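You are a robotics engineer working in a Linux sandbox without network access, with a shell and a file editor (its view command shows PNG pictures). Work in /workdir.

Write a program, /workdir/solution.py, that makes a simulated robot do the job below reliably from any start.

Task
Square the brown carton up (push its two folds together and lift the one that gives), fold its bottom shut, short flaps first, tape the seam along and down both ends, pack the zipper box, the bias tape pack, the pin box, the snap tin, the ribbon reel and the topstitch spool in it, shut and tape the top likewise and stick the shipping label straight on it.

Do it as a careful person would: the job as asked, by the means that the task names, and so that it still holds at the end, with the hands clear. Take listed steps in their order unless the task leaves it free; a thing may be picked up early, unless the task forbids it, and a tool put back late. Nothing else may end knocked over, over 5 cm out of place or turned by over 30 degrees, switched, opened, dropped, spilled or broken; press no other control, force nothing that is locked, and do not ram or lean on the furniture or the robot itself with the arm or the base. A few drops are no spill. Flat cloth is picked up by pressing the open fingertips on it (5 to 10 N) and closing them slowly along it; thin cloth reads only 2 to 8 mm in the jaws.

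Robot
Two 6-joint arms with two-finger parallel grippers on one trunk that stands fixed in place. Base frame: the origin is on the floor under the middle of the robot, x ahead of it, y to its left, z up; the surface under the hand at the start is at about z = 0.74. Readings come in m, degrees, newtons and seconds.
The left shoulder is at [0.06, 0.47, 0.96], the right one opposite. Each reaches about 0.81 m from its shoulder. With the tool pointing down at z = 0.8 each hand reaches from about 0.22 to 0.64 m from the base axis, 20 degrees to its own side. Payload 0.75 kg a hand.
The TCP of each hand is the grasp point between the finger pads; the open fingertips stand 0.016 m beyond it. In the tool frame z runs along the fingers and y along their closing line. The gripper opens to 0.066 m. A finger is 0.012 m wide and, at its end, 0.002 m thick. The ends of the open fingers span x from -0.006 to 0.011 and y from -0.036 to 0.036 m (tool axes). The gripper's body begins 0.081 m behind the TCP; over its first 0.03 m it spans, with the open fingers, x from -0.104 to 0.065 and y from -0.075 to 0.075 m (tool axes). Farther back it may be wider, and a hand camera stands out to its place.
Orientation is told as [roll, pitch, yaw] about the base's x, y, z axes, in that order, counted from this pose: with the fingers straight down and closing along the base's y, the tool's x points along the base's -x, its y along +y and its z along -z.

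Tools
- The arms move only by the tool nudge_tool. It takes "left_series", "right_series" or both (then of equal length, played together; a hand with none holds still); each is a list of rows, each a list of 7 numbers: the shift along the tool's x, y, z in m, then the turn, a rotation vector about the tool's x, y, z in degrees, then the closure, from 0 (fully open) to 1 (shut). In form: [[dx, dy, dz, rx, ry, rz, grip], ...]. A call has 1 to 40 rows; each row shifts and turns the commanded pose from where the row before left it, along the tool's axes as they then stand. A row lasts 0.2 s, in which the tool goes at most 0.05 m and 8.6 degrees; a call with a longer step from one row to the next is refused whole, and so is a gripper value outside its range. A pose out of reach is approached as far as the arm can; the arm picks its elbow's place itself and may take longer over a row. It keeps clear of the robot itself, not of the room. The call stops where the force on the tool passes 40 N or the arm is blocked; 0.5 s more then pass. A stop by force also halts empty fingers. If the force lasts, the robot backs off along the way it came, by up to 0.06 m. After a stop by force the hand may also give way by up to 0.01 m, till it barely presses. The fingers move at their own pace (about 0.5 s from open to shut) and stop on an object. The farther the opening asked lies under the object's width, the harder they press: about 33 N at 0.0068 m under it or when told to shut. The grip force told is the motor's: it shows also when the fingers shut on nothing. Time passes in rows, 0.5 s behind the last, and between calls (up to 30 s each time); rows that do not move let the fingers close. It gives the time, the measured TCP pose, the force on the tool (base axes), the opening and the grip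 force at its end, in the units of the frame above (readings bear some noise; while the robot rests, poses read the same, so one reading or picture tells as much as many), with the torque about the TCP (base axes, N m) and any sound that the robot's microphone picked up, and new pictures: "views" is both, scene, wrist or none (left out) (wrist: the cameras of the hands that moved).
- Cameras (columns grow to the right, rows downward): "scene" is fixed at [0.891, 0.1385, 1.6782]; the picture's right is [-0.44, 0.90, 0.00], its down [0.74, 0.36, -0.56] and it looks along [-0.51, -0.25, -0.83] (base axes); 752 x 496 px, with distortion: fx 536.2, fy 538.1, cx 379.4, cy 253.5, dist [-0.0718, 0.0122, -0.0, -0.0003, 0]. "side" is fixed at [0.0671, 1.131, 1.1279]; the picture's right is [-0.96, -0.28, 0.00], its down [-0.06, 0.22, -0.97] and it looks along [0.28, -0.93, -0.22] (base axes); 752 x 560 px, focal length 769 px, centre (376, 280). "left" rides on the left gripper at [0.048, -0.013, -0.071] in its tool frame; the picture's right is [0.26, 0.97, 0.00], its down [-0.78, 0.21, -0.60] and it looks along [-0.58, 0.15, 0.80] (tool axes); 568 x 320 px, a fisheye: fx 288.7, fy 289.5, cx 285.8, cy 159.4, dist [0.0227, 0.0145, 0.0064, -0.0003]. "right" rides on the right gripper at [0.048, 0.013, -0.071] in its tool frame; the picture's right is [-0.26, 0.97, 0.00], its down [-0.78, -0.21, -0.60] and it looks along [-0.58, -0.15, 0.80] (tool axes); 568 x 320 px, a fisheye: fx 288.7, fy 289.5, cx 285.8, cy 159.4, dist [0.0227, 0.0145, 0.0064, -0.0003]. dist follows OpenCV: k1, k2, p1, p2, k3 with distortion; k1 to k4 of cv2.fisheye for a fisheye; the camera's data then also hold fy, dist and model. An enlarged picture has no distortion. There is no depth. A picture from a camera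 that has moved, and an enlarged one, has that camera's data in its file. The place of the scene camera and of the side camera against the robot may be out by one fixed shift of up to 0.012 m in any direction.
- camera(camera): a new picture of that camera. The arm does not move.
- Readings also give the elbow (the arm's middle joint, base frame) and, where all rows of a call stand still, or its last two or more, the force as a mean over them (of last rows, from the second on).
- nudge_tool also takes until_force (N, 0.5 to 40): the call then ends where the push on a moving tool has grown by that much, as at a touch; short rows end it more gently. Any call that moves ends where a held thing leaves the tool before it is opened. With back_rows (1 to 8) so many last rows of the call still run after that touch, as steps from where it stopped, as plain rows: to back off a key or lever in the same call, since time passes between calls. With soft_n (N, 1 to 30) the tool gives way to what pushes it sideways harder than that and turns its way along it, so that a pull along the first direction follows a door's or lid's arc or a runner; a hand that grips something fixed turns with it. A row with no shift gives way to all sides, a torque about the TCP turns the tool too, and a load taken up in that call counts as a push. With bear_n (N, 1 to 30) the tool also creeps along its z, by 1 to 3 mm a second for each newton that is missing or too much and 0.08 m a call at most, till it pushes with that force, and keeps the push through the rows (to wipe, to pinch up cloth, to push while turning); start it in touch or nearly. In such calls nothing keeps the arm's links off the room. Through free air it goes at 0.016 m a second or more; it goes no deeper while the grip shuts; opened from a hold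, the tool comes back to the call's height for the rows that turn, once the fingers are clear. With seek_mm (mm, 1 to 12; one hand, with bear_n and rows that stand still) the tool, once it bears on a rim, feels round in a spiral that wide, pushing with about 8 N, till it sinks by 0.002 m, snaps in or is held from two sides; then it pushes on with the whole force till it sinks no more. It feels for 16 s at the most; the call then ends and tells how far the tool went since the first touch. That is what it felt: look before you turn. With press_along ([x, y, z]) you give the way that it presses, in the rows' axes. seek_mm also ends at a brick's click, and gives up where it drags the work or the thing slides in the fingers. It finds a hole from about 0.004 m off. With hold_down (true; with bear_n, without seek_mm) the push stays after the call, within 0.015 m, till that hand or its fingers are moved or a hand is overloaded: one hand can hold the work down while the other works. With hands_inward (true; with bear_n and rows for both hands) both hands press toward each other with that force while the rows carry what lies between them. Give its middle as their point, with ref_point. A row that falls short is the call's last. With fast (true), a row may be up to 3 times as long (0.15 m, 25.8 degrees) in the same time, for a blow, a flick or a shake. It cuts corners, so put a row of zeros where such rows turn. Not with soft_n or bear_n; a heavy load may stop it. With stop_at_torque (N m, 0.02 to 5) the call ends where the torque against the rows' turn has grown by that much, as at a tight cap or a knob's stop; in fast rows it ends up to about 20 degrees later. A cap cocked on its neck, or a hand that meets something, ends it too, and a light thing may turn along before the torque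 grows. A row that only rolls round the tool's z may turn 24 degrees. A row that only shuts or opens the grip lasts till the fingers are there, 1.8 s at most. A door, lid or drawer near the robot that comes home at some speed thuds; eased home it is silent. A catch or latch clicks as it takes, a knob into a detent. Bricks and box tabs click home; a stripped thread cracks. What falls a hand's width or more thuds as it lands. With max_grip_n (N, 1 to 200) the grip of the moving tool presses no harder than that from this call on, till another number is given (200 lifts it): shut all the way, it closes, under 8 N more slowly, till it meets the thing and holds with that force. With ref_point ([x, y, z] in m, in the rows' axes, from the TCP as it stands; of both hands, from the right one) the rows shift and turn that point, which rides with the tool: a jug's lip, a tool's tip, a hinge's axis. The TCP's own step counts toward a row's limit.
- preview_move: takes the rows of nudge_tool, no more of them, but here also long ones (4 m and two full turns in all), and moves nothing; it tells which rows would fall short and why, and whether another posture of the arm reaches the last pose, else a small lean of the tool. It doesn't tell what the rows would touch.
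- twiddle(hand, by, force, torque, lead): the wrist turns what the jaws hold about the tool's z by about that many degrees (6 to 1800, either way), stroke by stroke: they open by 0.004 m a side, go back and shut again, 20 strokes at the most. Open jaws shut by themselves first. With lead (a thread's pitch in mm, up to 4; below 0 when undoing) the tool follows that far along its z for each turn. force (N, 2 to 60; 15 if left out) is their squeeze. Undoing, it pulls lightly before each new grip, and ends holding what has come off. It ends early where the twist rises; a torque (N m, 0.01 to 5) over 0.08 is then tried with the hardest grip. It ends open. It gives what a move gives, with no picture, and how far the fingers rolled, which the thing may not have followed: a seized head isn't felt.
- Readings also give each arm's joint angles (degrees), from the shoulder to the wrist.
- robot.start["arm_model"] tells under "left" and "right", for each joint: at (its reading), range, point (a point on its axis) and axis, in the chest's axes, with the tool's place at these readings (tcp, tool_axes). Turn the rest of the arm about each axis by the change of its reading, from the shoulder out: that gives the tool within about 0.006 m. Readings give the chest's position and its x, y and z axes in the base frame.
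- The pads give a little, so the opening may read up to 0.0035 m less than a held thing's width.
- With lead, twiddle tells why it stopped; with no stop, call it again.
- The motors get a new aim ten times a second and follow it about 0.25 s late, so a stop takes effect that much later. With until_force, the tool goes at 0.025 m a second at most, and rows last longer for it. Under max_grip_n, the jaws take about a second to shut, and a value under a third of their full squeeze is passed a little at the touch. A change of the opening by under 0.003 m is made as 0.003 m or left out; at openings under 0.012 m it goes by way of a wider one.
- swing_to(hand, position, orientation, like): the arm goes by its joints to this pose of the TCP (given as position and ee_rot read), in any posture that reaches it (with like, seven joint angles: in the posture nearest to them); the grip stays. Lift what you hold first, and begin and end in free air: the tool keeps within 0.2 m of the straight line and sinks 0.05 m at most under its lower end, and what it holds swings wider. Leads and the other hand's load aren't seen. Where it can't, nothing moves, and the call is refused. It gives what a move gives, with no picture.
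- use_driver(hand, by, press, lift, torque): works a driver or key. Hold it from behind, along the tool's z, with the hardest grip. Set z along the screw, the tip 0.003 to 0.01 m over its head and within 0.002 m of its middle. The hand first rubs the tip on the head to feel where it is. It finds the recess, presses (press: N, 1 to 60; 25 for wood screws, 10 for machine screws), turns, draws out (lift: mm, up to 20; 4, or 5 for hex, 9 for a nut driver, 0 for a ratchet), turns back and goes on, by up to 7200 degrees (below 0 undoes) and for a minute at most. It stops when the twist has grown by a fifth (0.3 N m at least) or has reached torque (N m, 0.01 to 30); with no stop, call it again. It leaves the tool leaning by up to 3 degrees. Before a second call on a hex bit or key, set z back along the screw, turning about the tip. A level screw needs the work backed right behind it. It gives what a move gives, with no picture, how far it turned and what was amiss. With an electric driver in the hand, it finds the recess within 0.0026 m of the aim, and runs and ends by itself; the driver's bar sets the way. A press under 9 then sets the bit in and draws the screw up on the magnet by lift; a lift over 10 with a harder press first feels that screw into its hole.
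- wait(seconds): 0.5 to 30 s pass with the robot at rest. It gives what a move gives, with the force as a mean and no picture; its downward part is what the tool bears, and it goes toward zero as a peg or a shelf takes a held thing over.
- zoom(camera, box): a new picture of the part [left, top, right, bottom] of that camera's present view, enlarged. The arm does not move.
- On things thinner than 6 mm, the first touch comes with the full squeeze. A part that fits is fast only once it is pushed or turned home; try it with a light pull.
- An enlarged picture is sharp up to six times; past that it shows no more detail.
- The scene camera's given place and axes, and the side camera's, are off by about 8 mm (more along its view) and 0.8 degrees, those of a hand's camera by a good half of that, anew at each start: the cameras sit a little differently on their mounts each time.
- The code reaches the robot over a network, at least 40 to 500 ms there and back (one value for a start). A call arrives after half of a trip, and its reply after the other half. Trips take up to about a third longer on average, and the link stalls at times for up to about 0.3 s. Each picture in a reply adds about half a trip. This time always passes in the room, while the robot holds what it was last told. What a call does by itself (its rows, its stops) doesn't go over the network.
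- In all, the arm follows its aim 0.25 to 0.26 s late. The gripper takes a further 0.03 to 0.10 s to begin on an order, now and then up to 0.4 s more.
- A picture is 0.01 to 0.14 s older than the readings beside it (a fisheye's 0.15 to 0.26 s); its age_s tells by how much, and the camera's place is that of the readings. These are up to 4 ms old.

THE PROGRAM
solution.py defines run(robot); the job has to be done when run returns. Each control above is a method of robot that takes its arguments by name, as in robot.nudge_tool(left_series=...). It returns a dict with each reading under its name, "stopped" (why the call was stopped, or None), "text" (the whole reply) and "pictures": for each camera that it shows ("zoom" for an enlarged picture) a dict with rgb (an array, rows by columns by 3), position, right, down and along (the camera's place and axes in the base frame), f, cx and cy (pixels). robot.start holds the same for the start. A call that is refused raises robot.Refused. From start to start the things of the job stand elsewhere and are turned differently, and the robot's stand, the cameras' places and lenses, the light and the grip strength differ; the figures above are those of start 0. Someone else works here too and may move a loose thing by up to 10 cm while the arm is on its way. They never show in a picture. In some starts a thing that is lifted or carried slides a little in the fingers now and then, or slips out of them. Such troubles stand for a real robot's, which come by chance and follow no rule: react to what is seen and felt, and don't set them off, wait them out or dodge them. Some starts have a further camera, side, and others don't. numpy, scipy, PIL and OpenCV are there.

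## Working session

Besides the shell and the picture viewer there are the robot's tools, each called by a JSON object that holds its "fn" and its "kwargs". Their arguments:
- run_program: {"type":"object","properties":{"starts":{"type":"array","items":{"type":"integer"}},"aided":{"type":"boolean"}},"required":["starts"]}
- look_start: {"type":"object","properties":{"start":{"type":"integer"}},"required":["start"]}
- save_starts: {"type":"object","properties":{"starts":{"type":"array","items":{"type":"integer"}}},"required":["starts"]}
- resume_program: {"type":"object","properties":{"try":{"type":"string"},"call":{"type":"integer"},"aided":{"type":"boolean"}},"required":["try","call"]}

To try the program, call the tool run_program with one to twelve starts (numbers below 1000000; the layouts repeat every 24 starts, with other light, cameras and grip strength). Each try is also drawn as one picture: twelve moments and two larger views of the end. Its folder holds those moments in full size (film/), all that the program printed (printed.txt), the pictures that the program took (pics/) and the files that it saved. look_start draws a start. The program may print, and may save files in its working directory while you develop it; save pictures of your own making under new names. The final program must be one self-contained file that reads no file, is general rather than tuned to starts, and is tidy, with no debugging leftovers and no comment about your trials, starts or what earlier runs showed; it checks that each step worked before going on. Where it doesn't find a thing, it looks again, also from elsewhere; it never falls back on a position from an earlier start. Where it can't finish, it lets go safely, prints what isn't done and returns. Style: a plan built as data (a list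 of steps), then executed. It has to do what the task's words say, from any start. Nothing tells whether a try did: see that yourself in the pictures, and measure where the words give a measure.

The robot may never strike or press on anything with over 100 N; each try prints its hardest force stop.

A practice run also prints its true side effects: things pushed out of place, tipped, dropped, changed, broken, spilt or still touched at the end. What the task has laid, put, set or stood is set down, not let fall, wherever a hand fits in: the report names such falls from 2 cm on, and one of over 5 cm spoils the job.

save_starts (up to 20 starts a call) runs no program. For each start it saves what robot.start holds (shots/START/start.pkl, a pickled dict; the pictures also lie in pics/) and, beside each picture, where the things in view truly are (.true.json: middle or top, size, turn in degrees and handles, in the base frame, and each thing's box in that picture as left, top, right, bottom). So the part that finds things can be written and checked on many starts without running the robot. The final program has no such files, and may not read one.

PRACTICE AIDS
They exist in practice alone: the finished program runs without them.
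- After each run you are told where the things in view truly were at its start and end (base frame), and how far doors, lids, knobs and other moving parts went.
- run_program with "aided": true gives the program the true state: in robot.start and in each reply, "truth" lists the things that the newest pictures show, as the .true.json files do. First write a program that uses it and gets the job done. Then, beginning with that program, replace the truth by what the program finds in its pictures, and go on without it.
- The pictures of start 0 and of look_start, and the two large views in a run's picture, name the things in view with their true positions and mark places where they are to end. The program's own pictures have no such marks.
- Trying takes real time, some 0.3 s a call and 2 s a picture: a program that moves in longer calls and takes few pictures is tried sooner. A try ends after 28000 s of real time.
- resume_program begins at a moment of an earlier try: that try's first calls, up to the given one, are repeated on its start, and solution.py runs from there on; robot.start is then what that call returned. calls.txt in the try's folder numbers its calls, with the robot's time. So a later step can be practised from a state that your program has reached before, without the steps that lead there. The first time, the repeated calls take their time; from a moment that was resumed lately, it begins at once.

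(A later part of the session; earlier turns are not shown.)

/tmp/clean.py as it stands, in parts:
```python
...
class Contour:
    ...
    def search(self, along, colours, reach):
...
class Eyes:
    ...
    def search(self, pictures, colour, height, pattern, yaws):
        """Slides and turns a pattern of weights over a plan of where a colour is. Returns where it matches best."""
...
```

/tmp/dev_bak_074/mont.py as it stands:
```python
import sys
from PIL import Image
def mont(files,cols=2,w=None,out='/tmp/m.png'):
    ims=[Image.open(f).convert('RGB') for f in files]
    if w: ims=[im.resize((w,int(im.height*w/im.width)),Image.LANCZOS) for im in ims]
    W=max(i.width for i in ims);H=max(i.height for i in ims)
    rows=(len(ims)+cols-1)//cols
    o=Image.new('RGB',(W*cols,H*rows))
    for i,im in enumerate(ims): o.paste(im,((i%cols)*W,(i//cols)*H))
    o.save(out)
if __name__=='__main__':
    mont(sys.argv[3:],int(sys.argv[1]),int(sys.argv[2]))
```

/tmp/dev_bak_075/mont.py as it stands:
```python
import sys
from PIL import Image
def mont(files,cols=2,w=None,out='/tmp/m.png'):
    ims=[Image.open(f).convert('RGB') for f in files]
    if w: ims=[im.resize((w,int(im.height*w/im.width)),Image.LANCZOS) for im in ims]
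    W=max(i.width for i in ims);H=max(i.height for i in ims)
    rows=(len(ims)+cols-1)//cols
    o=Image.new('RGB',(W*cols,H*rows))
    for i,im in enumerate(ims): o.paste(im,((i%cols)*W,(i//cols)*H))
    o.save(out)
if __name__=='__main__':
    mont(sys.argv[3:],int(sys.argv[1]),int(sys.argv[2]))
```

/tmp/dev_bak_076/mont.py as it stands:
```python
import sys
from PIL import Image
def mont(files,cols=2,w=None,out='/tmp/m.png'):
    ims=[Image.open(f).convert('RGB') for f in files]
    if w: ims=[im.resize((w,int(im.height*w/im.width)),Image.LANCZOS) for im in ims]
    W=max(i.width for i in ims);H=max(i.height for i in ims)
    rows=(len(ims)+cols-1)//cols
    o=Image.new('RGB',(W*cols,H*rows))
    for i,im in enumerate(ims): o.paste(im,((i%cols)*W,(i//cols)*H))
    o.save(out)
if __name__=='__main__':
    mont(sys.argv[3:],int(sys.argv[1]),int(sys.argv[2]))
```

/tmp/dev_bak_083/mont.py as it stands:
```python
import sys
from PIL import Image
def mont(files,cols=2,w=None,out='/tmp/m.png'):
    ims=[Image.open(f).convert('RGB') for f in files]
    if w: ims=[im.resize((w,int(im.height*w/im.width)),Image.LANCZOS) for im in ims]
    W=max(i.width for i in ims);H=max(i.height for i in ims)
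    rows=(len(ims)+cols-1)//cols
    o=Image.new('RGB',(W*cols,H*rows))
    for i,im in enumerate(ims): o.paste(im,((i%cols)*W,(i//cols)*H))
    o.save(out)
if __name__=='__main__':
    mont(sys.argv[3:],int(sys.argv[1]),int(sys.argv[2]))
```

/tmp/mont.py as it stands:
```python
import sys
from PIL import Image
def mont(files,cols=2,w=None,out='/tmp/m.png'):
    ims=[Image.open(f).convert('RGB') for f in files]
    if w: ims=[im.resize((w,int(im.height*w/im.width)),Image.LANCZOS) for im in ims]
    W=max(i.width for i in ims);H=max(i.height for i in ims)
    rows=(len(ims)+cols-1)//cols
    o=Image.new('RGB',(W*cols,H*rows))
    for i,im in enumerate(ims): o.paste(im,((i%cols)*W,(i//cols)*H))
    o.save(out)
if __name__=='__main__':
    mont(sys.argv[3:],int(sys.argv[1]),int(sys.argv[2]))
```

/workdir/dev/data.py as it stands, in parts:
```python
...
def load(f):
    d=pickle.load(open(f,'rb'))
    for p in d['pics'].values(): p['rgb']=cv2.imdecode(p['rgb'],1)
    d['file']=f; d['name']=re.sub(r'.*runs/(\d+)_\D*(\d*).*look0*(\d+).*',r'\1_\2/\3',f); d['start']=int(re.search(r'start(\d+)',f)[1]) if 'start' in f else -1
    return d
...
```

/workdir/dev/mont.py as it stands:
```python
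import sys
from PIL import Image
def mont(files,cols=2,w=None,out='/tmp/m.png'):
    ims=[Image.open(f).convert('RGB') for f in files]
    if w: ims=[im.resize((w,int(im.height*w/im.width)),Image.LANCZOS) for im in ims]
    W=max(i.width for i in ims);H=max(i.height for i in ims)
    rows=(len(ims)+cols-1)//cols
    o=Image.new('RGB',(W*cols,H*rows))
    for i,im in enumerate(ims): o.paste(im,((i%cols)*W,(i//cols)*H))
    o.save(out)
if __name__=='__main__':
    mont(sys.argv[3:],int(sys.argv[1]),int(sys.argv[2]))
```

```bash
cd /workdir; cat dev/eyes.py
```

```text
from sight import *
from scipy.linalg import block_diag

# ---------------------------------------------------------------- finding things

TABLE = 0.74
CAMERA_PLAY = np.diag([0.15] * 3 + [0.0007] * 3)
FINGER_HULL = np.array([(np.interp(z, (-0.065, -0.019, 0.016), xs), np.interp(z, (-0.065, -0.019, 0.016), ys), z)
                        for xs in ((-0.022, -0.01, -0.003), (0.03, 0.017, 0.008))
                        for ys in ((0, 0, 0), (0.042, 0.016, 0.001)) for z in np.linspace(-0.065, 0.016, 15)])
BODY_HULL = np.array([(x, y, z) for x in (-0.06, 0.065) for y in (-0.075, 0.075) for z in (-0.07, -0.15, -0.25)])
STUCK_LABEL = [box(0.114, 0.092, 0.0004, 'white')]
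RAISED = {'tape gun': 0.029, 'label': 0.075}


def beyond(points, middle, half_length, half_width):
    """How far points lie outside an oblong whose middle is on the x axis."""
    return np.maximum(np.abs(points[..., 0] - middle) - half_length, np.abs(points[..., 1]) - half_width)


class Eyes:
    """Finds things with the hands' cameras. Each good sighting also tells more about the joints' offsets."""

    def __init__(self, rig):
        self.rig, self.mounts, doubts = rig, {}, []
        for side, arm in rig.arms.items():
            self.mounts[side] = self.find_mount(rig.reply['pictures'][side], *arm.told[:2])
            shifts = self.levers(arm, arm.q, arm.p)[3:] / 0.004
            doubts += [np.linalg.cholesky(np.linalg.inv(np.eye(6) / 2.6 ** 2 + shifts.T @ shifts)), 0.4 * np.eye(3)]
        self.errors, self.doubt = np.zeros((2, 9)), block_diag(*doubts)

    @staticmethod
    def find_mount(data, p, R):
        """The camera's place and axes on its hand, from where the open fingers are in its picture."""
        picture = Picture(data)
        picture.place, picture.axes = (picture.place - p) @ R, R.T @ picture.axes
        fit = Fit([picture], [finger(1), finger(-1)], lambda _: [(np.zeros(3), np.eye(3))] * 2, [], [],
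                  [np.diag([0.3] * 3 + [0.004] * 3)]).settle(28)
        return picture.pose(fit.unpack(fit.state)[1][0])

    @staticmethod
    def levers(arm, q, point):
        """How a point of the hand turns and shifts with each joint."""
        axes, points = arm.chain(q)[2:]
        return np.vstack([axes.T, np.radians(np.cross(axes, point - points)).T])

    def take(self, *sides):
        pictures = []
        for side in sides:
            picture, arm = Picture(self.rig.call('camera', camera=side)['pictures'][side]), self.rig.arms[side]
            picture.side, picture.told = side, arm.told
            self.aim(picture)
            for other in self.rig.arms.values():
                hulls = [(FINGER_HULL + Y * other.width / 2) * (1, way, 1) for way in (1, -1)]
                for hull in hulls + [BODY_HULL] * (other is not arm):
                    picture.hide(other.p + hull @ other.R.T)
            pictures.append(picture)
        return pictures

    def aim(self, picture):
        """Sets a picture's camera by what is now known of the errors. Returns how it sways with their doubt."""
        arm, hand = self.rig.arms[picture.side], SIDES.index(picture.side)
        p, R, q = arm.corrected(*picture.told)
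        R = R @ rot(self.errors[hand, 6:])
        picture.place, picture.axes = p + R @ self.mounts[picture.side][0], R @ self.mounts[picture.side][1]
        on_mount = np.vstack([R, np.radians(np.cross(R.T, picture.place - p)).T])
        return np.hstack([self.levers(arm, q, picture.place), on_mount]) @ self.doubt[9 * hand:9 * hand + 9]

    def fit(self, pictures, solids, posing, guess, spread):
        sway = np.hstack([np.vstack([self.aim(picture) for picture in pictures]), block_diag(*[CAMERA_PLAY] * len(pictures))])
        return Fit(pictures, solids, posing, guess, spread, sway.reshape(len(pictures), 6, -1))

    def learn(self, fit):
        shared = slice(fit.count, fit.count + self.errors.size)
        self.errors += (self.doubt @ fit.state[shared]).reshape(2, 9)
        self.doubt = self.doubt @ np.linalg.cholesky(np.linalg.inv(fit.information + np.eye(len(fit.state)))[shared, shared])
        for errors, arm in zip(self.errors, self.rig.arms.values()):
            arm.offsets = errors[:6].copy()
            arm.p, arm.R, arm.q = arm.corrected(*arm.told)

    def accept(self, fit, what):
        quality, count = fit.quality()
        self.last = fit
        if quality < 0.5 or count < 20:
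            raise Setback(f'{what} is not seen clearly')
        if quality > 0.7:
            self.learn(fit)

    def search(self, pictures, colour, height, pattern, yaws):
        """Slides and turns a pattern of weights over a plan of where a colour is. Returns where it matches best."""
        def grid(xs, ys, z):
            return np.stack(np.meshgrid(xs, ys, [z], indexing='ij'), axis=-1)[:, :, 0]

        points, plan = grid(np.arange(0.1, 0.85, 0.005), np.arange(-0.7, 0.5, 0.005), TABLE + height), 0
        for picture in pictures:
            self.aim(picture)
            plan += picture.read((2 * picture.share(colour) - 1) * picture.clear, picture.project(points))
        around = grid(*[np.arange(-66, 67) * 0.005] * 2, 0)
        scores = np.array([cv2.filter2D(plan.clip(-1, 1), -1, np.float32(pattern(around @ rot(Z * yaw)))) for yaw in yaws])
        turn, row, column = np.unravel_index(scores.argmax(), scores.shape)
        return Frame(points[row, column], yaws[turn])

    # ------------------------------------------------------------ loose things

    def fit_things(self, pictures, places):
        def posing(numbers):
            return [(vec(x, y, place.origin[2]), rot(Z * yaw))
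                    for (name, place), (x, y, yaw) in zip(places.items(), numbers.reshape(-1, 3)) for _ in SHAPES[name]]

        return self.fit(pictures, [solid for name in places for solid in SHAPES[name]], posing,
                        np.ravel([(*place.origin[:2], place.yaw) for place in places.values()]), (0.015, 0.015, 12) * len(places))

    def try_place(self, pictures, name, guess):
        """Fits a thing's shape near a guess. Returns how surely it is there, and its place."""
        pictures = [picture for picture in pictures if picture.shows(guess.origin)] or pictures
        distance = np.linalg.norm(pictures[0].place - guess.origin)
        fit = self.fit_things(pictures, {name: guess}).settle(min(40, int(7 / distance)))
        quality, count = fit.quality()
        self.last = fit
        return quality * count / (count + 12), Frame((*fit.numbers[:2], guess.origin[2]), fit.numbers[2])

    def guesses(self, pictures, name, level):
        """Places for a thing, from the patches of its colour."""
        if name == 'label':
            yield self.search(pictures, 'bright', level - TABLE, lambda points: np.select(
                [beyond(points, 0, 0.057, 0.046) < 0, beyond(points, 0.026, 0.059, 0.06) < 0], [0.7, -1]), range(-42, 43, 6))
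            return
        solid = SHAPES[name][0]
        middle, extent = solid.corners.mean(axis=0), np.ptp(solid.corners, axis=0)
        for picture in pictures:
            self.aim(picture)
            for outline in picture.patches(solid.colour):
                centre, size, yaw = cv2.minAreaRect(np.float32(picture.on_level(outline, level + middle[2])[:, :2]))
                patch = Frame((*centre, level), wrap(yaw + 90 * (size[1] > size[0]), 180))
                if 0.45 * extent[:2].max() < max(size) < 1.3 * np.linalg.norm(extent) and 0.1 < centre[0] < 0.9:
                    for turn in (0, 180)[:1 + (name == 'tape gun')]:
                        yield Frame(Frame(patch.origin, patch.yaw + turn)(*-middle[:2], 0), patch.yaw + turn)

    def thing(self, pictures, name, expected=None):
        """The place of a thing, looked for first where it is expected; None if it is not seen."""
        tries = [self.try_place(pictures, name, expected)] if expected else []
        tries = [(sureness + 0.1 * (place.gap(expected) < 0.004), place) for sureness, place in tries]
        if not tries or tries[0][0] < 0.55:
            level = expected.origin[2] if expected else TABLE + RAISED.get(name, 0)
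            tries += [self.try_place(pictures, name, guess) for guess in self.guesses(pictures, name, level)]
        sureness, place = max(tries, key=lambda result: result[0], default=(0, None))
        self.sure = sureness
        return place if sureness > 0.42 else None

    def layout(self, pictures):
        """The places of all loose things that are seen."""
        places = {name: place for name in SHAPES if (place := self.thing(pictures, name))}
        if places:
            fit = self.fit_things(pictures, places).settle(12)
            self.learn(fit)
            places = {name: Frame((x, y, place.origin[2]), yaw)
                      for (name, place), (x, y, yaw) in zip(places.items(), fit.numbers.reshape(-1, 3))}
        return places

    def is_bare(self, pictures, spot, radius):
        """Whether nothing but table top is seen around a spot."""
        points = spot + radius * np.array([(x, y, 0) for x in np.linspace(-1, 1, 13) for y in np.linspace(-1, 1, 13)])
        seen = plain = 0
        for picture in pictures:
            pixels = picture.project(points[None])
            clear = picture.read(picture.clear, pixels)
            top = np.maximum(picture.share('white'), picture.share('wood')) * (picture.value > 75)
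            seen, plain = seen + clear, plain + clear * picture.read(top, pixels)
        return np.mean(seen > 0.5) > 0.5 and np.sum(plain < 0.3 * seen) < 4

    # ------------------------------------------------------------ the carton

    def fit_flat(self, pictures, flat, shear):
        def posing(numbers):
            x, y, yaw, opened = numbers[:4]
            place = Frame((x, y, TABLE), yaw)
            return carton_poses(place(0.085 * cosd(opened), 0, 0.004 + 0.085 * sind(opened)), place.R @ rot(X * 90), opened,
                                numbers[4:], np.zeros(4))

        return self.fit(pictures, CARTON_SOLIDS, posing, (*flat.origin[:2], flat.yaw, shear, 0, 0, 0, 0),
                        (0.02, 0.02, 5, 8 if shear > 5 else 2, 1, 2, 2, 2))

    def flat(self, pictures, expected, shears):
        """The place of the lying carton's lower wall, and how far the carton stands open."""
        def pattern(points):
            out = beyond(points, 0.085, 0.207, 0.134)
            return np.select([out < -0.025, out < 0, out < 0.025], [0.3, 1, -1])

        places = [self.search(pictures, 'brown', 0.008, pattern, range(-135, -44, 3))] + [expected] * bool(expected)
        fit = max((self.fit_flat(pictures, place, shear).settle(30) for place in places for shear in shears), key=Fit.score)
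        self.accept(fit, 'the lying carton')
        return Frame((*fit.numbers[:2], TABLE), fit.numbers[2]), fit.numbers[3]

    def carton(self, pictures, expected, middle, roll, flaps, lower, loose):
        """The place of the squared carton, the angle between its walls, and how far its upper flaps are folded in.

        The flaps named by `loose` may be far from the angles given."""
        def posing(numbers):
            place = Frame((*numbers[:2], TABLE), numbers[2])
            return carton_poses(place(*middle), place.R @ rot(X * roll), numbers[3], numbers[4:], [lower] * 4)

        def fit_at(place):
            return self.fit(pictures, CARTON_SOLIDS, posing, (*place.origin[:2], place.yaw, 90, *flaps),
                            (0.015, 0.015, 5, 3, *[7 if index in loose else 1.5 for index in range(4)])).settle(30)

        fit = fit_at(expected)
        if fit.quality()[0] < 0.75:
            tries = np.random.default_rng(0).uniform(-1, 1, (16, 3)) * (0.07, 0.07, 18)
            fit = max([fit] + [fit_at(Frame(expected(x, y, 0), expected.yaw + turn)) for x, y, turn in tries], key=Fit.score)
        for index in loose:
            fit.sweep(4 + index, [fit.numbers[4 + index], *range(-60, 125, 3)])
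        self.accept(fit.settle(8), 'the carton')
        return Frame((*fit.numbers[:2], TABLE), fit.numbers[2]), fit.numbers[3], fit.numbers[4:]

    def roller(self, pictures, carton, rim, point, G):
        """Where the gun's roller is against the shut carton, given a guess of that and of the gun's axes; or None."""
        def posing(numbers):
            place = Frame((*numbers[:2], TABLE), numbers[2])
            gun = place(*numbers[3:6]), place.R @ rot((*numbers[6:], 0)) @ G
            return carton_poses(place(0, 0, rim - 0.0495), place.R, 89, [90] * 4, [90 * (rim < 0.15)] * 4) + [gun] * 3

        fit = self.fit(pictures, CARTON_SOLIDS + TAPE_SOLIDS, posing, (*carton.origin[:2], carton.yaw, *point, 0, 0),
                       (0.008, 0.008, 2, 0.02, 0.012, 0.004, 2, 8)).settle(30)
        self.last = fit
        contour = fit.contours(3)[0]
        self.sure = contour.support[contour.owner >= len(CARTON_SOLIDS)].mean()
        return fit.numbers[3:6] if self.sure > 0.3 else None

    def stuck_label(self, pictures, expected):
        """The place of the label on the carton; None if it is not there."""
        fit = self.fit(pictures, STUCK_LABEL, lambda numbers: [(vec(*numbers[:2], expected.origin[2]), rot(Z * numbers[2]))],
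                       (*expected.origin[:2], expected.yaw), (0.015, 0.015, 10)).settle(30)
        self.last = fit
        return Frame((*fit.numbers[:2], expected.origin[2]), fit.numbers[2]) if fit.quality()[0] > 0.5 else None

    def taped(self, pictures, points, across, outward):
        """For each point on the carton, how much richer in colour it is than the card on both sides; nan if unseen."""
        band = points[:, None] + across * vec(-0.014, -0.009, 0.009, 0.014, -0.046, -0.038, 0.038, 0.046)[:, None]
        gains = np.full(len(points), np.nan)
        for picture in pictures:
            self.aim(picture)
            pixels = picture.project(band)
            seen = (picture.read(picture.clear, pixels) > 0.9) & (unit(picture.place - points.mean(axis=0)) @ outward > 0.3)
            richness = np.where(seen, picture.read(picture.richness, pixels), np.nan)
            for index in np.flatnonzero(seen[:, :4].all(axis=1) & seen[:, 4:].any(axis=1)):
                gains[index] = np.fmax(gains[index], np.median(richness[index, :4]) - np.nanmedian(richness[index, 4:]))
        return gains
```

```bash
cd /workdir; cp -r dev /tmp/dev_bak_084; ls shots | head -40 | tr '\n' ' '; grep -n "GUNS" -A8 dev/harness.py | head -60; cat dev/dry.py | head -70; grep -h "roller" runs/084_start*/log.txt | head -20; grep -n "Picture(" dev/*.py
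```

```text
0 1 10 11 12 13 14 15 16 17 18 19 2 20 21 22 23 3 4 5 6 7 8 9 27:        T=s.rig.T; T.setdefault('red tape gun',dict(centre=GUNS(T),yaw=10)); return {n:tframe(T,n) for n in SHAPES}
28-    def is_bare(s,p,spot,r): return spot[1]>.52
29-    def thing(s,p,n,e=None): return e
30-    def carton(s,p,e,m,roll,flaps,lower,loose): return e,90,np.array(flaps,float)
31-    def taped(s,p,pts,*a): return np.ones(len(pts))
32-    def roller(s,*a): return None
33-    def stuck_label(s,p,e): return e
34-class Spy(Eyes):
35-    """real eyes that log against the truth (if aided) and record their pictures"""
--
83:def GUNS(T):
84-    l=T['shipping label']['centre']; return [.506,-.496,.769] if l[1]>.2 and l[0]>.66 else [.456,-.546 if l[1]>.115 else -.596 if l[0]>.57 else -.646,.769]
85-def drive(robot,*a,**k):
86-    if type(robot).__name__=='Fake': return drive_(robot,*a,**k)
87-    out=sys.stdout; sys.stdout=open('log.txt','w',buffering=1)
88-    try: drive_(robot,*a,**k)
89-    finally: sys.stdout.close(); sys.stdout=out
90-    L=open('log.txt').read().split('\n'); print([l for l in L if l.startswith('==')][-1]); print(L[-2][:200])
91-def drive_(robot,steps,state=None,setup=None,eyes=None):
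"""dry run: python3 dev/dry.py START  (ideal arms, no contacts but a crude table)"""
import sys,json,pickle,importlib.util,os
sys.path.insert(0,'/workdir/dev')
from core import *
import lib,dbg,geom
from scipy.spatial import cKDTree
class Fake:
    class Refused(Exception): pass
    def __init__(s,k):
        s.start=pickle.load(open(f'/workdir/shots/{k}/start.pkl','rb')); T={}
        for c in ('left','right','side','scene'):
            f=f'/workdir/shots/{k}/pics/000_{c}.true.json'
            if os.path.exists(f): T.update({t['name']:t for t in json.load(open(f))['things']})
        s.start['truth']=list(T.values()); s.A={h:Arm(h) for h in SIDES}; s.t=0; s.minq5=99
        for a in s.A.values(): a.read(s.start); a.rebase()
    def adopt(s,b):
        import copy; s.A=copy.deepcopy(b.arms)
    def reply(s):
        r=dict(s.start,text='',stopped=None,t=s.t)
        for h,a in s.A.items():
            r[h+'_position']=a.p; r[h+'_ee_rot']=lib.R2rpy(a.R); r[h+'_joint angles']=np.insert(a.q,2,0); r[h+'_width']=max(.02*(a.grip>.9),.066*(1-a.grip))
        return r
    def nudge_tool(s,**k):
        n=max(len(k.get(h+'_series',[])) for h in SIDES); worst={}; s.n=getattr(s,'n',0)+1
        for i in range(n):
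            for h,a in s.A.items():
                if h+'_series' not in k: continue
                row=k[h+'_series'][i]
                assert np.linalg.norm(row[:3])<=.05 and np.linalg.norm(row[3:6])<=8.6
                a.aim=(a.aim[0]+a.aim[1]@row[:3],a.aim[1]@rot(row[3:6])); a.grip=row[6]
                qc=a.joints(*a.aim,a.q)
                if qc is None: continue
                lo=qc+a.lag(a.q,np.ones(6)); hi=qc+a.lag(a.q,-np.ones(6)); q=np.clip(a.q,lo,hi)
                if np.abs(q-a.q).max()>32: print('   DRY: fast joints',h,np.round(a.q),np.round(q))
                a.q=q; a.p,a.R=a.chain(q)[:2]
            C={h:geom.cloud(a,a.q,.066*(1-a.grip)) for h,a in s.A.items()}
            for h in SIDES:
                if h+'_series' not in k: continue
                for part,P in C[h].items():
                    for name,box in {**geom.BASE,**geom.OBST}.items():
                        d=geom.sdf(P,*box).min()-geom.RAD.get(part,0); key=f'{h[0]}.{part}/{name}'
                        if d<(-1 if name[:3] in('box','tab') and part in('tip','finger','pay') else 0 if part in('tip','finger') else .005): worst[key]=min(worst.get(key,(9,)),(d,i))
            d=cKDTree(np.vstack(list(C['left'].values()))).query(np.vstack(list(C['right'].values())))[0].min()
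            if d<.02: worst['hands']=min(worst.get('hands',(9,)),(d,i))
        if worst:
            import traceback; ln=[f.lineno for f in traceback.extract_stack() if f.filename.endswith(('solution.py','job.py'))]
            print('   near',ln[-2:],' '.join(f'{k}={d*1000:.0f}@{i}/{n}' for k,(d,i) in worst.items()))
        s.t+=.2*n+.7
        return s.reply()
    def wait(s,seconds): s.t+=seconds; return s.reply()
    def camera(s,camera): return dict(pictures=s.start['pictures'],truth=s.start['truth'])
    def zoom(s,camera,box): return dict(pictures={'zoom':s.start['pictures'][camera]},truth=s.start['truth'])
if __name__=='__main__':
    f=Fake(int(sys.argv[1])); dbg.Dbg.save=lambda s,n:None; dbg.Dbg.say=lambda s:None
    oc=Arm.solve; seen=set()
    def command(a,*x):
        r=oc(a,*x)
        if a.short>.001:
            import traceback; ln=tuple(f.lineno for f in traceback.extract_stack() if f.filename.endswith('job.py'))
            if (ln,a.short//.008) not in seen: seen.add((ln,a.short//.008)); print('   short',ln,a.side,'%.0f'%(a.short*1000))
        return r
    Arm.solve=command
    ob=dbg.begin
    def begin(robot,name=None,**k):
        if name: st=robot.start; robot.start={}; b=ob(robot,name,**k); robot.start=st; robot.adopt(b); return b
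        return ob(robot,name,**k)
    dbg.begin=begin
    if len(sys.argv)<3: dbg.Dbg.rep=lambda *a,**k:None
    os.chdir('/tmp'); sp=importlib.util.spec_from_file_location('sol','/workdir/solution.py'); m=importlib.util.module_from_spec(sp); sp.loader.exec_module(m); m.run(f); print('dry ok, t=%.0f'%f.t)
   [225] roller guess 119,0,29 seen 110,3,32 s0.67 aside 0 w 21.8 true 116,1,31
   [248] roller guess 119,0,32 seen 115,8,35 s0.60 aside -2 w 21.8 true 115,9,29
   [251] roller guess 116,0,12 seen 103,7,11 s0.64 aside -9 w 21.8 true 110,6,12
   [253] roller guess 81,0,12 seen 66,-4,11 s0.62 aside -14 w 23.0 true 59,0,12
   [255] roller guess 55,0,12 seen 44,-3,16 s0.77 aside -11 w 23.0 true 31,-6,12
   [257] roller guess 28,0,12 seen 29,-3,16 s0.48 aside -8 w 21.8 true 23,-3,12
   [688] roller guess 118,0,34 seen 100,10,36 s0.64 aside 0 w 21.8 true 111,11,35
   [713] roller guess 104,0,12 seen 98,-1,11 s0.62 aside -8 w 22.1 true 93,0,12
   [715] roller guess 84,0,12 seen 80,-3,15 s0.70 aside -7 w 22.4 true 67,-6,12
   [717] roller guess 57,0,12 seen 44,-4,11 s0.61 aside -5 w 22.4 true 40,-3,12
   [719] roller guess 32,0,12 seen 30,-6,15 s0.47 aside -2 w 21.8 true 26,-4,11
   [288] roller guess 116,0,31 seen 110,1,30 s0.57 aside 0 w 21.7 true 114,1,29
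   [311] roller guess 118,0,33 seen 107,3,36 s0.59 aside -1 w 21.7 true 119,1,29
   [314] roller guess 112,0,12 seen 106,0,12 s0.50 aside -3 w 21.7 true 109,-1,12
   [316] roller guess 80,0,12 seen 75,-1,11 s0.77 aside -3 w 21.7 true 94,-54,12
   [318] roller guess 56,0,12 seen 58,-1,16 s0.74 aside -3 w 21.7 true 49,0,12
   [320] roller guess 31,0,12 seen 32,-2,14 s0.58 aside -2 w 21.7 true 29,-2,12
   [661] roller guess 117,0,29 seen 105,2,30 s0.64 aside 0 w 21.7 true 111,3,27
   [684] roller guess 114,0,37 seen 114,-2,35 s0.36 aside -1 w 22.6 true 117,0,24
   [687] roller guess 120,0,12 seen 122,0,11 s0.43 aside 0 w 21.7 true 115,1,10
dev/eyes.py:35:        picture = Picture(data)
dev/eyes.py:50:            picture, arm = Picture(self.rig.call('camera', camera=side)['pictures'][side]), self.rig.arms[side]
dev/t_cal.py:3:    P=Picture(data); P.place,P.axes=R.T@(P.place-p),R.T@P.axes; return P
dev/t_finger.py:4:    return Picture(dict(p,position=vec(.0482,.0127*g,-.0712),along=al,right=r,down=np.cross(al,r)))
```

```bash
cd /workdir; export OMP_NUM_THREADS=1 OPENBLAS_NUM_THREADS=1; for k in 4 13 2 5 21 1 20 10 6 11 18 19; do echo -n "$k: "; grep -h "roller guess" runs/084_start$k/log.txt | python3 -c "
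import sys,re
out=[]
for l in sys.stdin:
    m=re.search(r'guess (-?\d+),0,(\d+) seen (-?\d+),(-?\d+),\S+ s(\S+) .*true (-?\d+),(-?\d+)',l)
    if not m: out.append('?'); continue
    gx,gz,sx,sy,s,tx,ty=m.groups()
    out.append(('|' if int(gz)>20 else '')+f'{sy}/{ty}')
print(' '.join(out))"; done; sed -n 34,82p dev/harness.py
cat > /tmp/wb2.py <<'E'
import pickle,cv2,numpy as np
def greys(rgb,ev):
    s=rgb[::3,::3].reshape(-1,3); return s[(s.min(1)>60)&(s.min(1)>ev*s.max(1))]
for k in range(24):
    st=pickle.load(open(f'/workdir/shots/{k}/start.pkl','rb')); o=f'{k:2d}'
    for cam in('left','right'):
        rgb=cv2.GaussianBlur(st['pictures'][cam]['rgb'].astype(np.float32),(0,0),.7); cast=np.ones(3); o+=' | '
        for ev in (.7,.8,.88):
            g=greys(rgb/cast,ev)
            if len(g)>300: cast=cast*np.median(g/g.mean(1,keepdims=True),0)
            o+=f' {len(g):5d} {cast[0]/cast[2]:.2f},{cast[1]/cast.mean():.2f}'
    print(o)
E
python3 /tmp/wb2.py
```

```text
4: |3/4 |1/-4 -1/-2 -2/2 2/3 -1/0
13: |-1/-3 12/12 -3/9 -1/-5 -4/-7 |-2/-5 10/13 4/10 -4/-4 -3/-3
2: |-3/-5 |-4/-8 -6/-9 -6/-13 -7/-10 0/-6 |-2/-4 |8/9 4/1 -1/-10 -5/-8 -7/-5 |2/2
5: |1/-1 |0/-1 -1/-3 -4/-19 -3/-6 -1/-3
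21: |1/1 |-1/-3 -1/-3 -3/49 0/2 -1/0 |3/2 |-5/-7 0/1 -1/31 1/2 1/2
1: |3/1 |8/9 7/6 -4/0 -3/-6 -3/-3 |10/11 -1/0 -3/-6 -4/-3 -6/-4
20: 
10: |1/1 |3/1 0/-1 -1/-54 -1/0 -2/-2 |2/3 |-2/0 0/1 -1/-32 1/5 1/1
6: |4/6 |-4/-6 -5/-8 -11/-26 -7/-6 2/-4 |3/2 8/5 8/5 6/18 16/11
11: |0/1 |1/-1 0/-2 -2/49 1/0 -1/0
18: |2/0 |-1/-3 3/-2 -3/8 0/1 -1/-1 |4/4 |-7/-8 3/-4 -5/-3 -1/2 -1/-1
19: 
class Spy(Eyes):
    """real eyes that log against the truth (if aided) and record their pictures"""
    dry=False; busy=False
    def save(s,tag,pics,T,**info):
        b=s.rig; pics={c:dict(p,rgb=cv2.imencode('.png',p['rgb'])[1]) for c,p in pics.items()}
        pickle.dump(dict(tag=tag,pics=pics,T=T,Tall=b.T,info=info,errors=s.errors,mounts=s.mounts,step=b.step,arms={h:dict(p=a.p,R=a.R,q=a.q,told=a.told,width=a.width,way=a.way,force=a.force) for h,a in b.arms.items()}),open(f'look{b.n:04d}.pkl','wb'))
    def take(s,*sides):
        b=s.rig; P=[]; T={}
        for c in sides: b.Tnow={}; P+=Eyes.take(s,c); T.update(b.Tnow)
        b.Tnow=T; s.save('take',{p.side:p.data for p in P},T); return P
    def q(s): return 'q%.2f/%d'%s.last.quality()
    def flat(s,*a):
        f,sh=Eyes.flat(s,*a); T=s.rig.T
        print(f'   [{s.rig.n}] flat',f_(f.origin[:2]*1000),'%.0f sh %.0f'%(f.yaw,sh),s.q(),*(('err',diff(f,tframe(T,'brown carton')),'sh',truth_carton(T)[2],'tilt',T['brown carton']['tilt']) if 'brown carton' in T else ())); return f,sh
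    def layout(s,p):
        s.busy=True; pl=Eyes.layout(s,p); s.busy=False; T=s.rig.T
        print('   layout',' '.join(n[:3]+':'+(diff(pl.get(n),tframe(T,n),0) if TN(n) in T else str(n in pl)) for n in SHAPES)); return pl
    def thing(s,p,n,e=None):
        f=Eyes.thing(s,p,n,e); T=s.rig.T
        if not s.busy: print(f'   [{s.rig.n}] {n}',f and f_([*f.origin[:2]*1000,f.yaw]),'moved',e and diff(f,e,0),'s%.2f'%s.sure,*(('err',diff(f,tframe(T,n),180*(n not in('snap tin','ribbon reel','topstitch spool'))),'z %d tilt %d'%(T[TN(n)]['foot_top_z'][0]*1000,T[TN(n)]['tilt'])) if TN(n) in s.rig.Tnow else ()))
        return f
    def carton(s,p,e,mid,roll,flaps,lower,loose):
        b=s.rig; T=b.T; out=''
        try: r=f,sh,fl=Eyes.carton(s,p,e,mid,roll,flaps,lower,loose)
        except Setback: b.say(); raise
        if 'brown carton' in T:
            c=truth_carton(T); out='err '+diff(Frame(f(*mid),f.yaw),Frame(c[0],T['brown carton']['yaw']))+f" sh {180-c[2] if lower else c[2]:.0f} fl {f_(np.array(c[4])[[2,1,0,3]] if lower else c[3])} "
            out+=' '.join(n[:3]+'('+f_(f.local(np.array(t['centre']))*1000)+' t%d)'%t['tilt'] for n,t in b.Tnow.items() if n in (*SIZES,'shipping label') and np.abs(f.local(np.array(t['centre']))).max()<.12)
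        print(f'   [{b.n}] carton',f_([*f.origin[:2]*1000,f.yaw]),'sh %.0f fl'%sh,f_(fl),s.q(),out); return r
    def note(s,t): trace(s.rig) if t is None else print('     ',t)
    def roller(s,p,c,rim,pt,G):
        b=s.rig; n=Eyes.roller(s,p,c,rim,pt,G); r=b.right; out=''
        if 'red tape gun' in b.Tnow:
            g,Gt=gun_true(b,r.R@GUN_TO_TOOL); tc=truth_carton(b.T); out='true '+f_((Frame((*tc[0][:2],TABLE+rim+.004),b.T['brown carton']['yaw']).local(g+Gt@GUN_ROLLER))*1000)
        print(f'   [{b.n}] roller guess',f_((pt-Z*(rim+.004))*1000),'seen',f_((s.last.numbers[3:6]-Z*(rim+.004))*1000),'s%.2f aside %d w %.1f'%(s.sure,b.job.aside*1000,r.width*1000),out); return n
    def stuck_label(s,p,e):
        f=Eyes.stuck_label(s,p,e); print('   label',f and diff(f,e),s.q(),s.rig.T.get('shipping label'),s.rig.T['brown carton']['yaw']); return f
    def peek(s,tag,*cams):
        b=s.rig; j=b.job; r=b.right; pics={}; T={}
        if not b.aided: return print(f'   [{b.n}] {tag}')
        for c in cams: pics[c]=b.call('camera',camera=c)['pictures'][c]; T.update(b.Tnow)
        try: pics['scene']=b.snap(j.carton(0,0,j.rim*.7) if j.rim else j.flat(.05,0,.05),.25,'scene',say=False)['pictures']['zoom']; T.update(b.Tnow)
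        except b.robot.Refused: pass
        b.Tnow=T; s.save('peek',pics,T,what=tag,carton=(j.carton.origin,j.carton.yaw),rim=j.rim)
        if r.weight:
            L=lambda v:f_((j.carton.local(r.p+r.R@v)-Z*(j.rim+.004))*1000); c=truth_carton(b.T)
            print(f'   [{b.n}] {tag}: read',L(j.roller),'true',L(gun_in_tool(b,GUN_TO_TOOL,False)[1]) if 'red tape gun' in b.Tnow else '?','carton',f_(j.carton.local(c[0])*1000),'%.0f'%(b.T['brown carton']['yaw']-j.carton.yaw))
        else:
            print(f'   [{b.n}] {tag}:',*[f"{h[0]} e={f_((a.p+a.R@TIP-a.goal[0]-a.goal[1]@TIP)*1000)} F={f_(a.force)} w={a.width*1000:.1f}" for h,a in b.arms.items()],end=''); b.say()
 0 |   7836 1.14,1.03  7785 1.14,1.03  7399 1.14,1.03 |   8150 1.21,1.03  8276 1.21,1.03  8052 1.21,1.03
 1 |   7755 1.13,1.01  7623 1.13,1.01  7297 1.13,1.01 |   7959 1.17,1.00  8166 1.17,1.00  7807 1.17,1.00
 2 |   8385 1.08,1.01  8263 1.08,1.01  8008 1.08,1.01 |   9483 1.03,1.01  9165 1.03,1.01  8562 1.03,1.01
 3 |   7525 1.11,1.02  7472 1.11,1.02  7160 1.11,1.02 |   7743 1.25,1.00  7977 1.26,1.00  7702 1.25,1.00
 4 |   6588 1.19,1.04  6567 1.20,1.04  6285 1.20,1.04 |    123 1.00,1.00    20 1.00,1.00     8 1.00,1.00
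 5 |   7971 1.10,1.01  7849 1.10,1.01  7646 1.10,1.01 |   8352 1.05,1.02  8252 1.04,1.02  7872 1.04,1.02
 6 |   8041 1.18,1.03  8005 1.18,1.03  7825 1.18,1.03 |   8370 1.14,1.04  8387 1.14,1.04  8184 1.14,1.04
 7 |   7824 1.09,1.02  7710 1.09,1.02  7293 1.08,1.02 |   8636 1.21,1.01  8972 1.22,1.01  8559 1.21,1.01
 8 |   7290 1.04,1.02  7136 1.04,1.02  6666 1.04,1.02 |   8225 1.17,1.01  8270 1.18,1.01  7994 1.17,1.01
 9 |   7246 1.15,1.04  7191 1.15,1.04  6912 1.15,1.04 |  11210 1.11,1.03 11157 1.11,1.03 10957 1.11,1.03
10 |   7825 1.09,1.02  7729 1.09,1.02  7573 1.09,1.02 |   8494 1.07,1.01  8366 1.07,1.01  7871 1.07,1.01
11 |   8417 1.16,1.02  8359 1.16,1.02  7601 1.16,1.02 |   8685 1.24,1.02  9295 1.25,1.02  8484 1.24,1.02
12 |   7941 1.17,1.01  7911 1.17,1.01  7182 1.17,1.01 |   8845 1.21,1.02  9024 1.21,1.02  8643 1.21,1.02
13 |   7459 1.09,1.02  7146 1.09,1.02  6736 1.09,1.02 |   8387 1.11,1.03  8348 1.11,1.03  7740 1.11,1.03
14 |   6271 1.19,1.01  6234 1.19,1.01  6082 1.19,1.01 |   8585 1.10,1.01  8494 1.10,1.01  8345 1.10,1.01
15 |   7948 1.28,1.02  7987 1.28,1.02  7841 1.28,1.02 |   8334 1.28,1.01  8641 1.28,1.01  8464 1.28,1.01
16 |   8079 1.06,1.02  7465 1.06,1.02  7292 1.06,1.02 |   7826 1.09,1.02  7670 1.09,1.02  7512 1.09,1.02
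17 |   7022 1.21,1.02  7319 1.21,1.02  6616 1.21,1.02 |   8386 1.18,1.02  8549 1.18,1.02  8192 1.18,1.02
18 |   7875 1.11,1.02  7743 1.11,1.02  7426 1.11,1.02 |   8209 1.22,1.01  8735 1.23,1.01  8129 1.22,1.01
19 |   8033 1.04,1.02  7893 1.04,1.02  7384 1.04,1.02 |   8967 1.08,1.00  8762 1.07,1.00  8485 1.07,1.00
20 |   7623 1.12,1.01  7516 1.13,1.01  6936 1.12,1.01 |   8904 1.19,1.02  9064 1.19,1.02  8753 1.19,1.02
21 |   7000 1.11,1.01  6923 1.11,1.01  6368 1.11,1.01 |   8727 1.12,1.01  8778 1.12,1.01  8338 1.12,1.01
22 |   7265 1.11,1.01  7206 1.11,1.01  7028 1.11,1.01 |   8633 1.15,1.02  8698 1.15,1.02  8421 1.14,1.02
23 |   6438 1.21,1.02  6447 1.21,1.02  6339 1.21,1.02 |   9153 1.19,1.01  9379 1.19,1.01  9219 1.19,1.01
```

```bash
cd /workdir; python3 - <<'E'
import pickle,cv2,numpy as np
for k in (4,15,2):
    st=pickle.load(open(f'/workdir/shots/{k}/start.pkl','rb'))
    for cam in ('left','right'):
        rgb=st['pictures'][cam]['rgb']; s=rgb[::3,::3].reshape(-1,3).astype(float); b=s[s.min(1)>60]
        print(k,cam,len(b),np.median(b,0),np.quantile(b.min(1)/b.max(1),(.1,.3,.5,.7,.9)).round(2))
E
python3 dev/mont.py 2 500 shots/4/pics/000_left.png shots/4/pics/000_right.png shots/15/pics/000_left.png shots/15/pics/000_right.png
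```

```text
4 left 13065 [167. 147. 104.] [0.46 0.55 0.7  0.83 0.86]
4 right 12282 [212. 162. 122.] [0.35 0.54 0.63 0.65 0.67]
15 left 12361 [159. 139. 103.] [0.49 0.54 0.77 0.78 0.8 ]
15 right 9906 [139. 114.  98.] [0.44 0.76 0.78 0.79 0.8 ]
2 left 13137 [170. 151. 126.] [0.57 0.62 0.92 0.93 0.94]
2 right 12455 [153. 146. 135.] [0.54 0.84 0.95 0.97 0.98]
```

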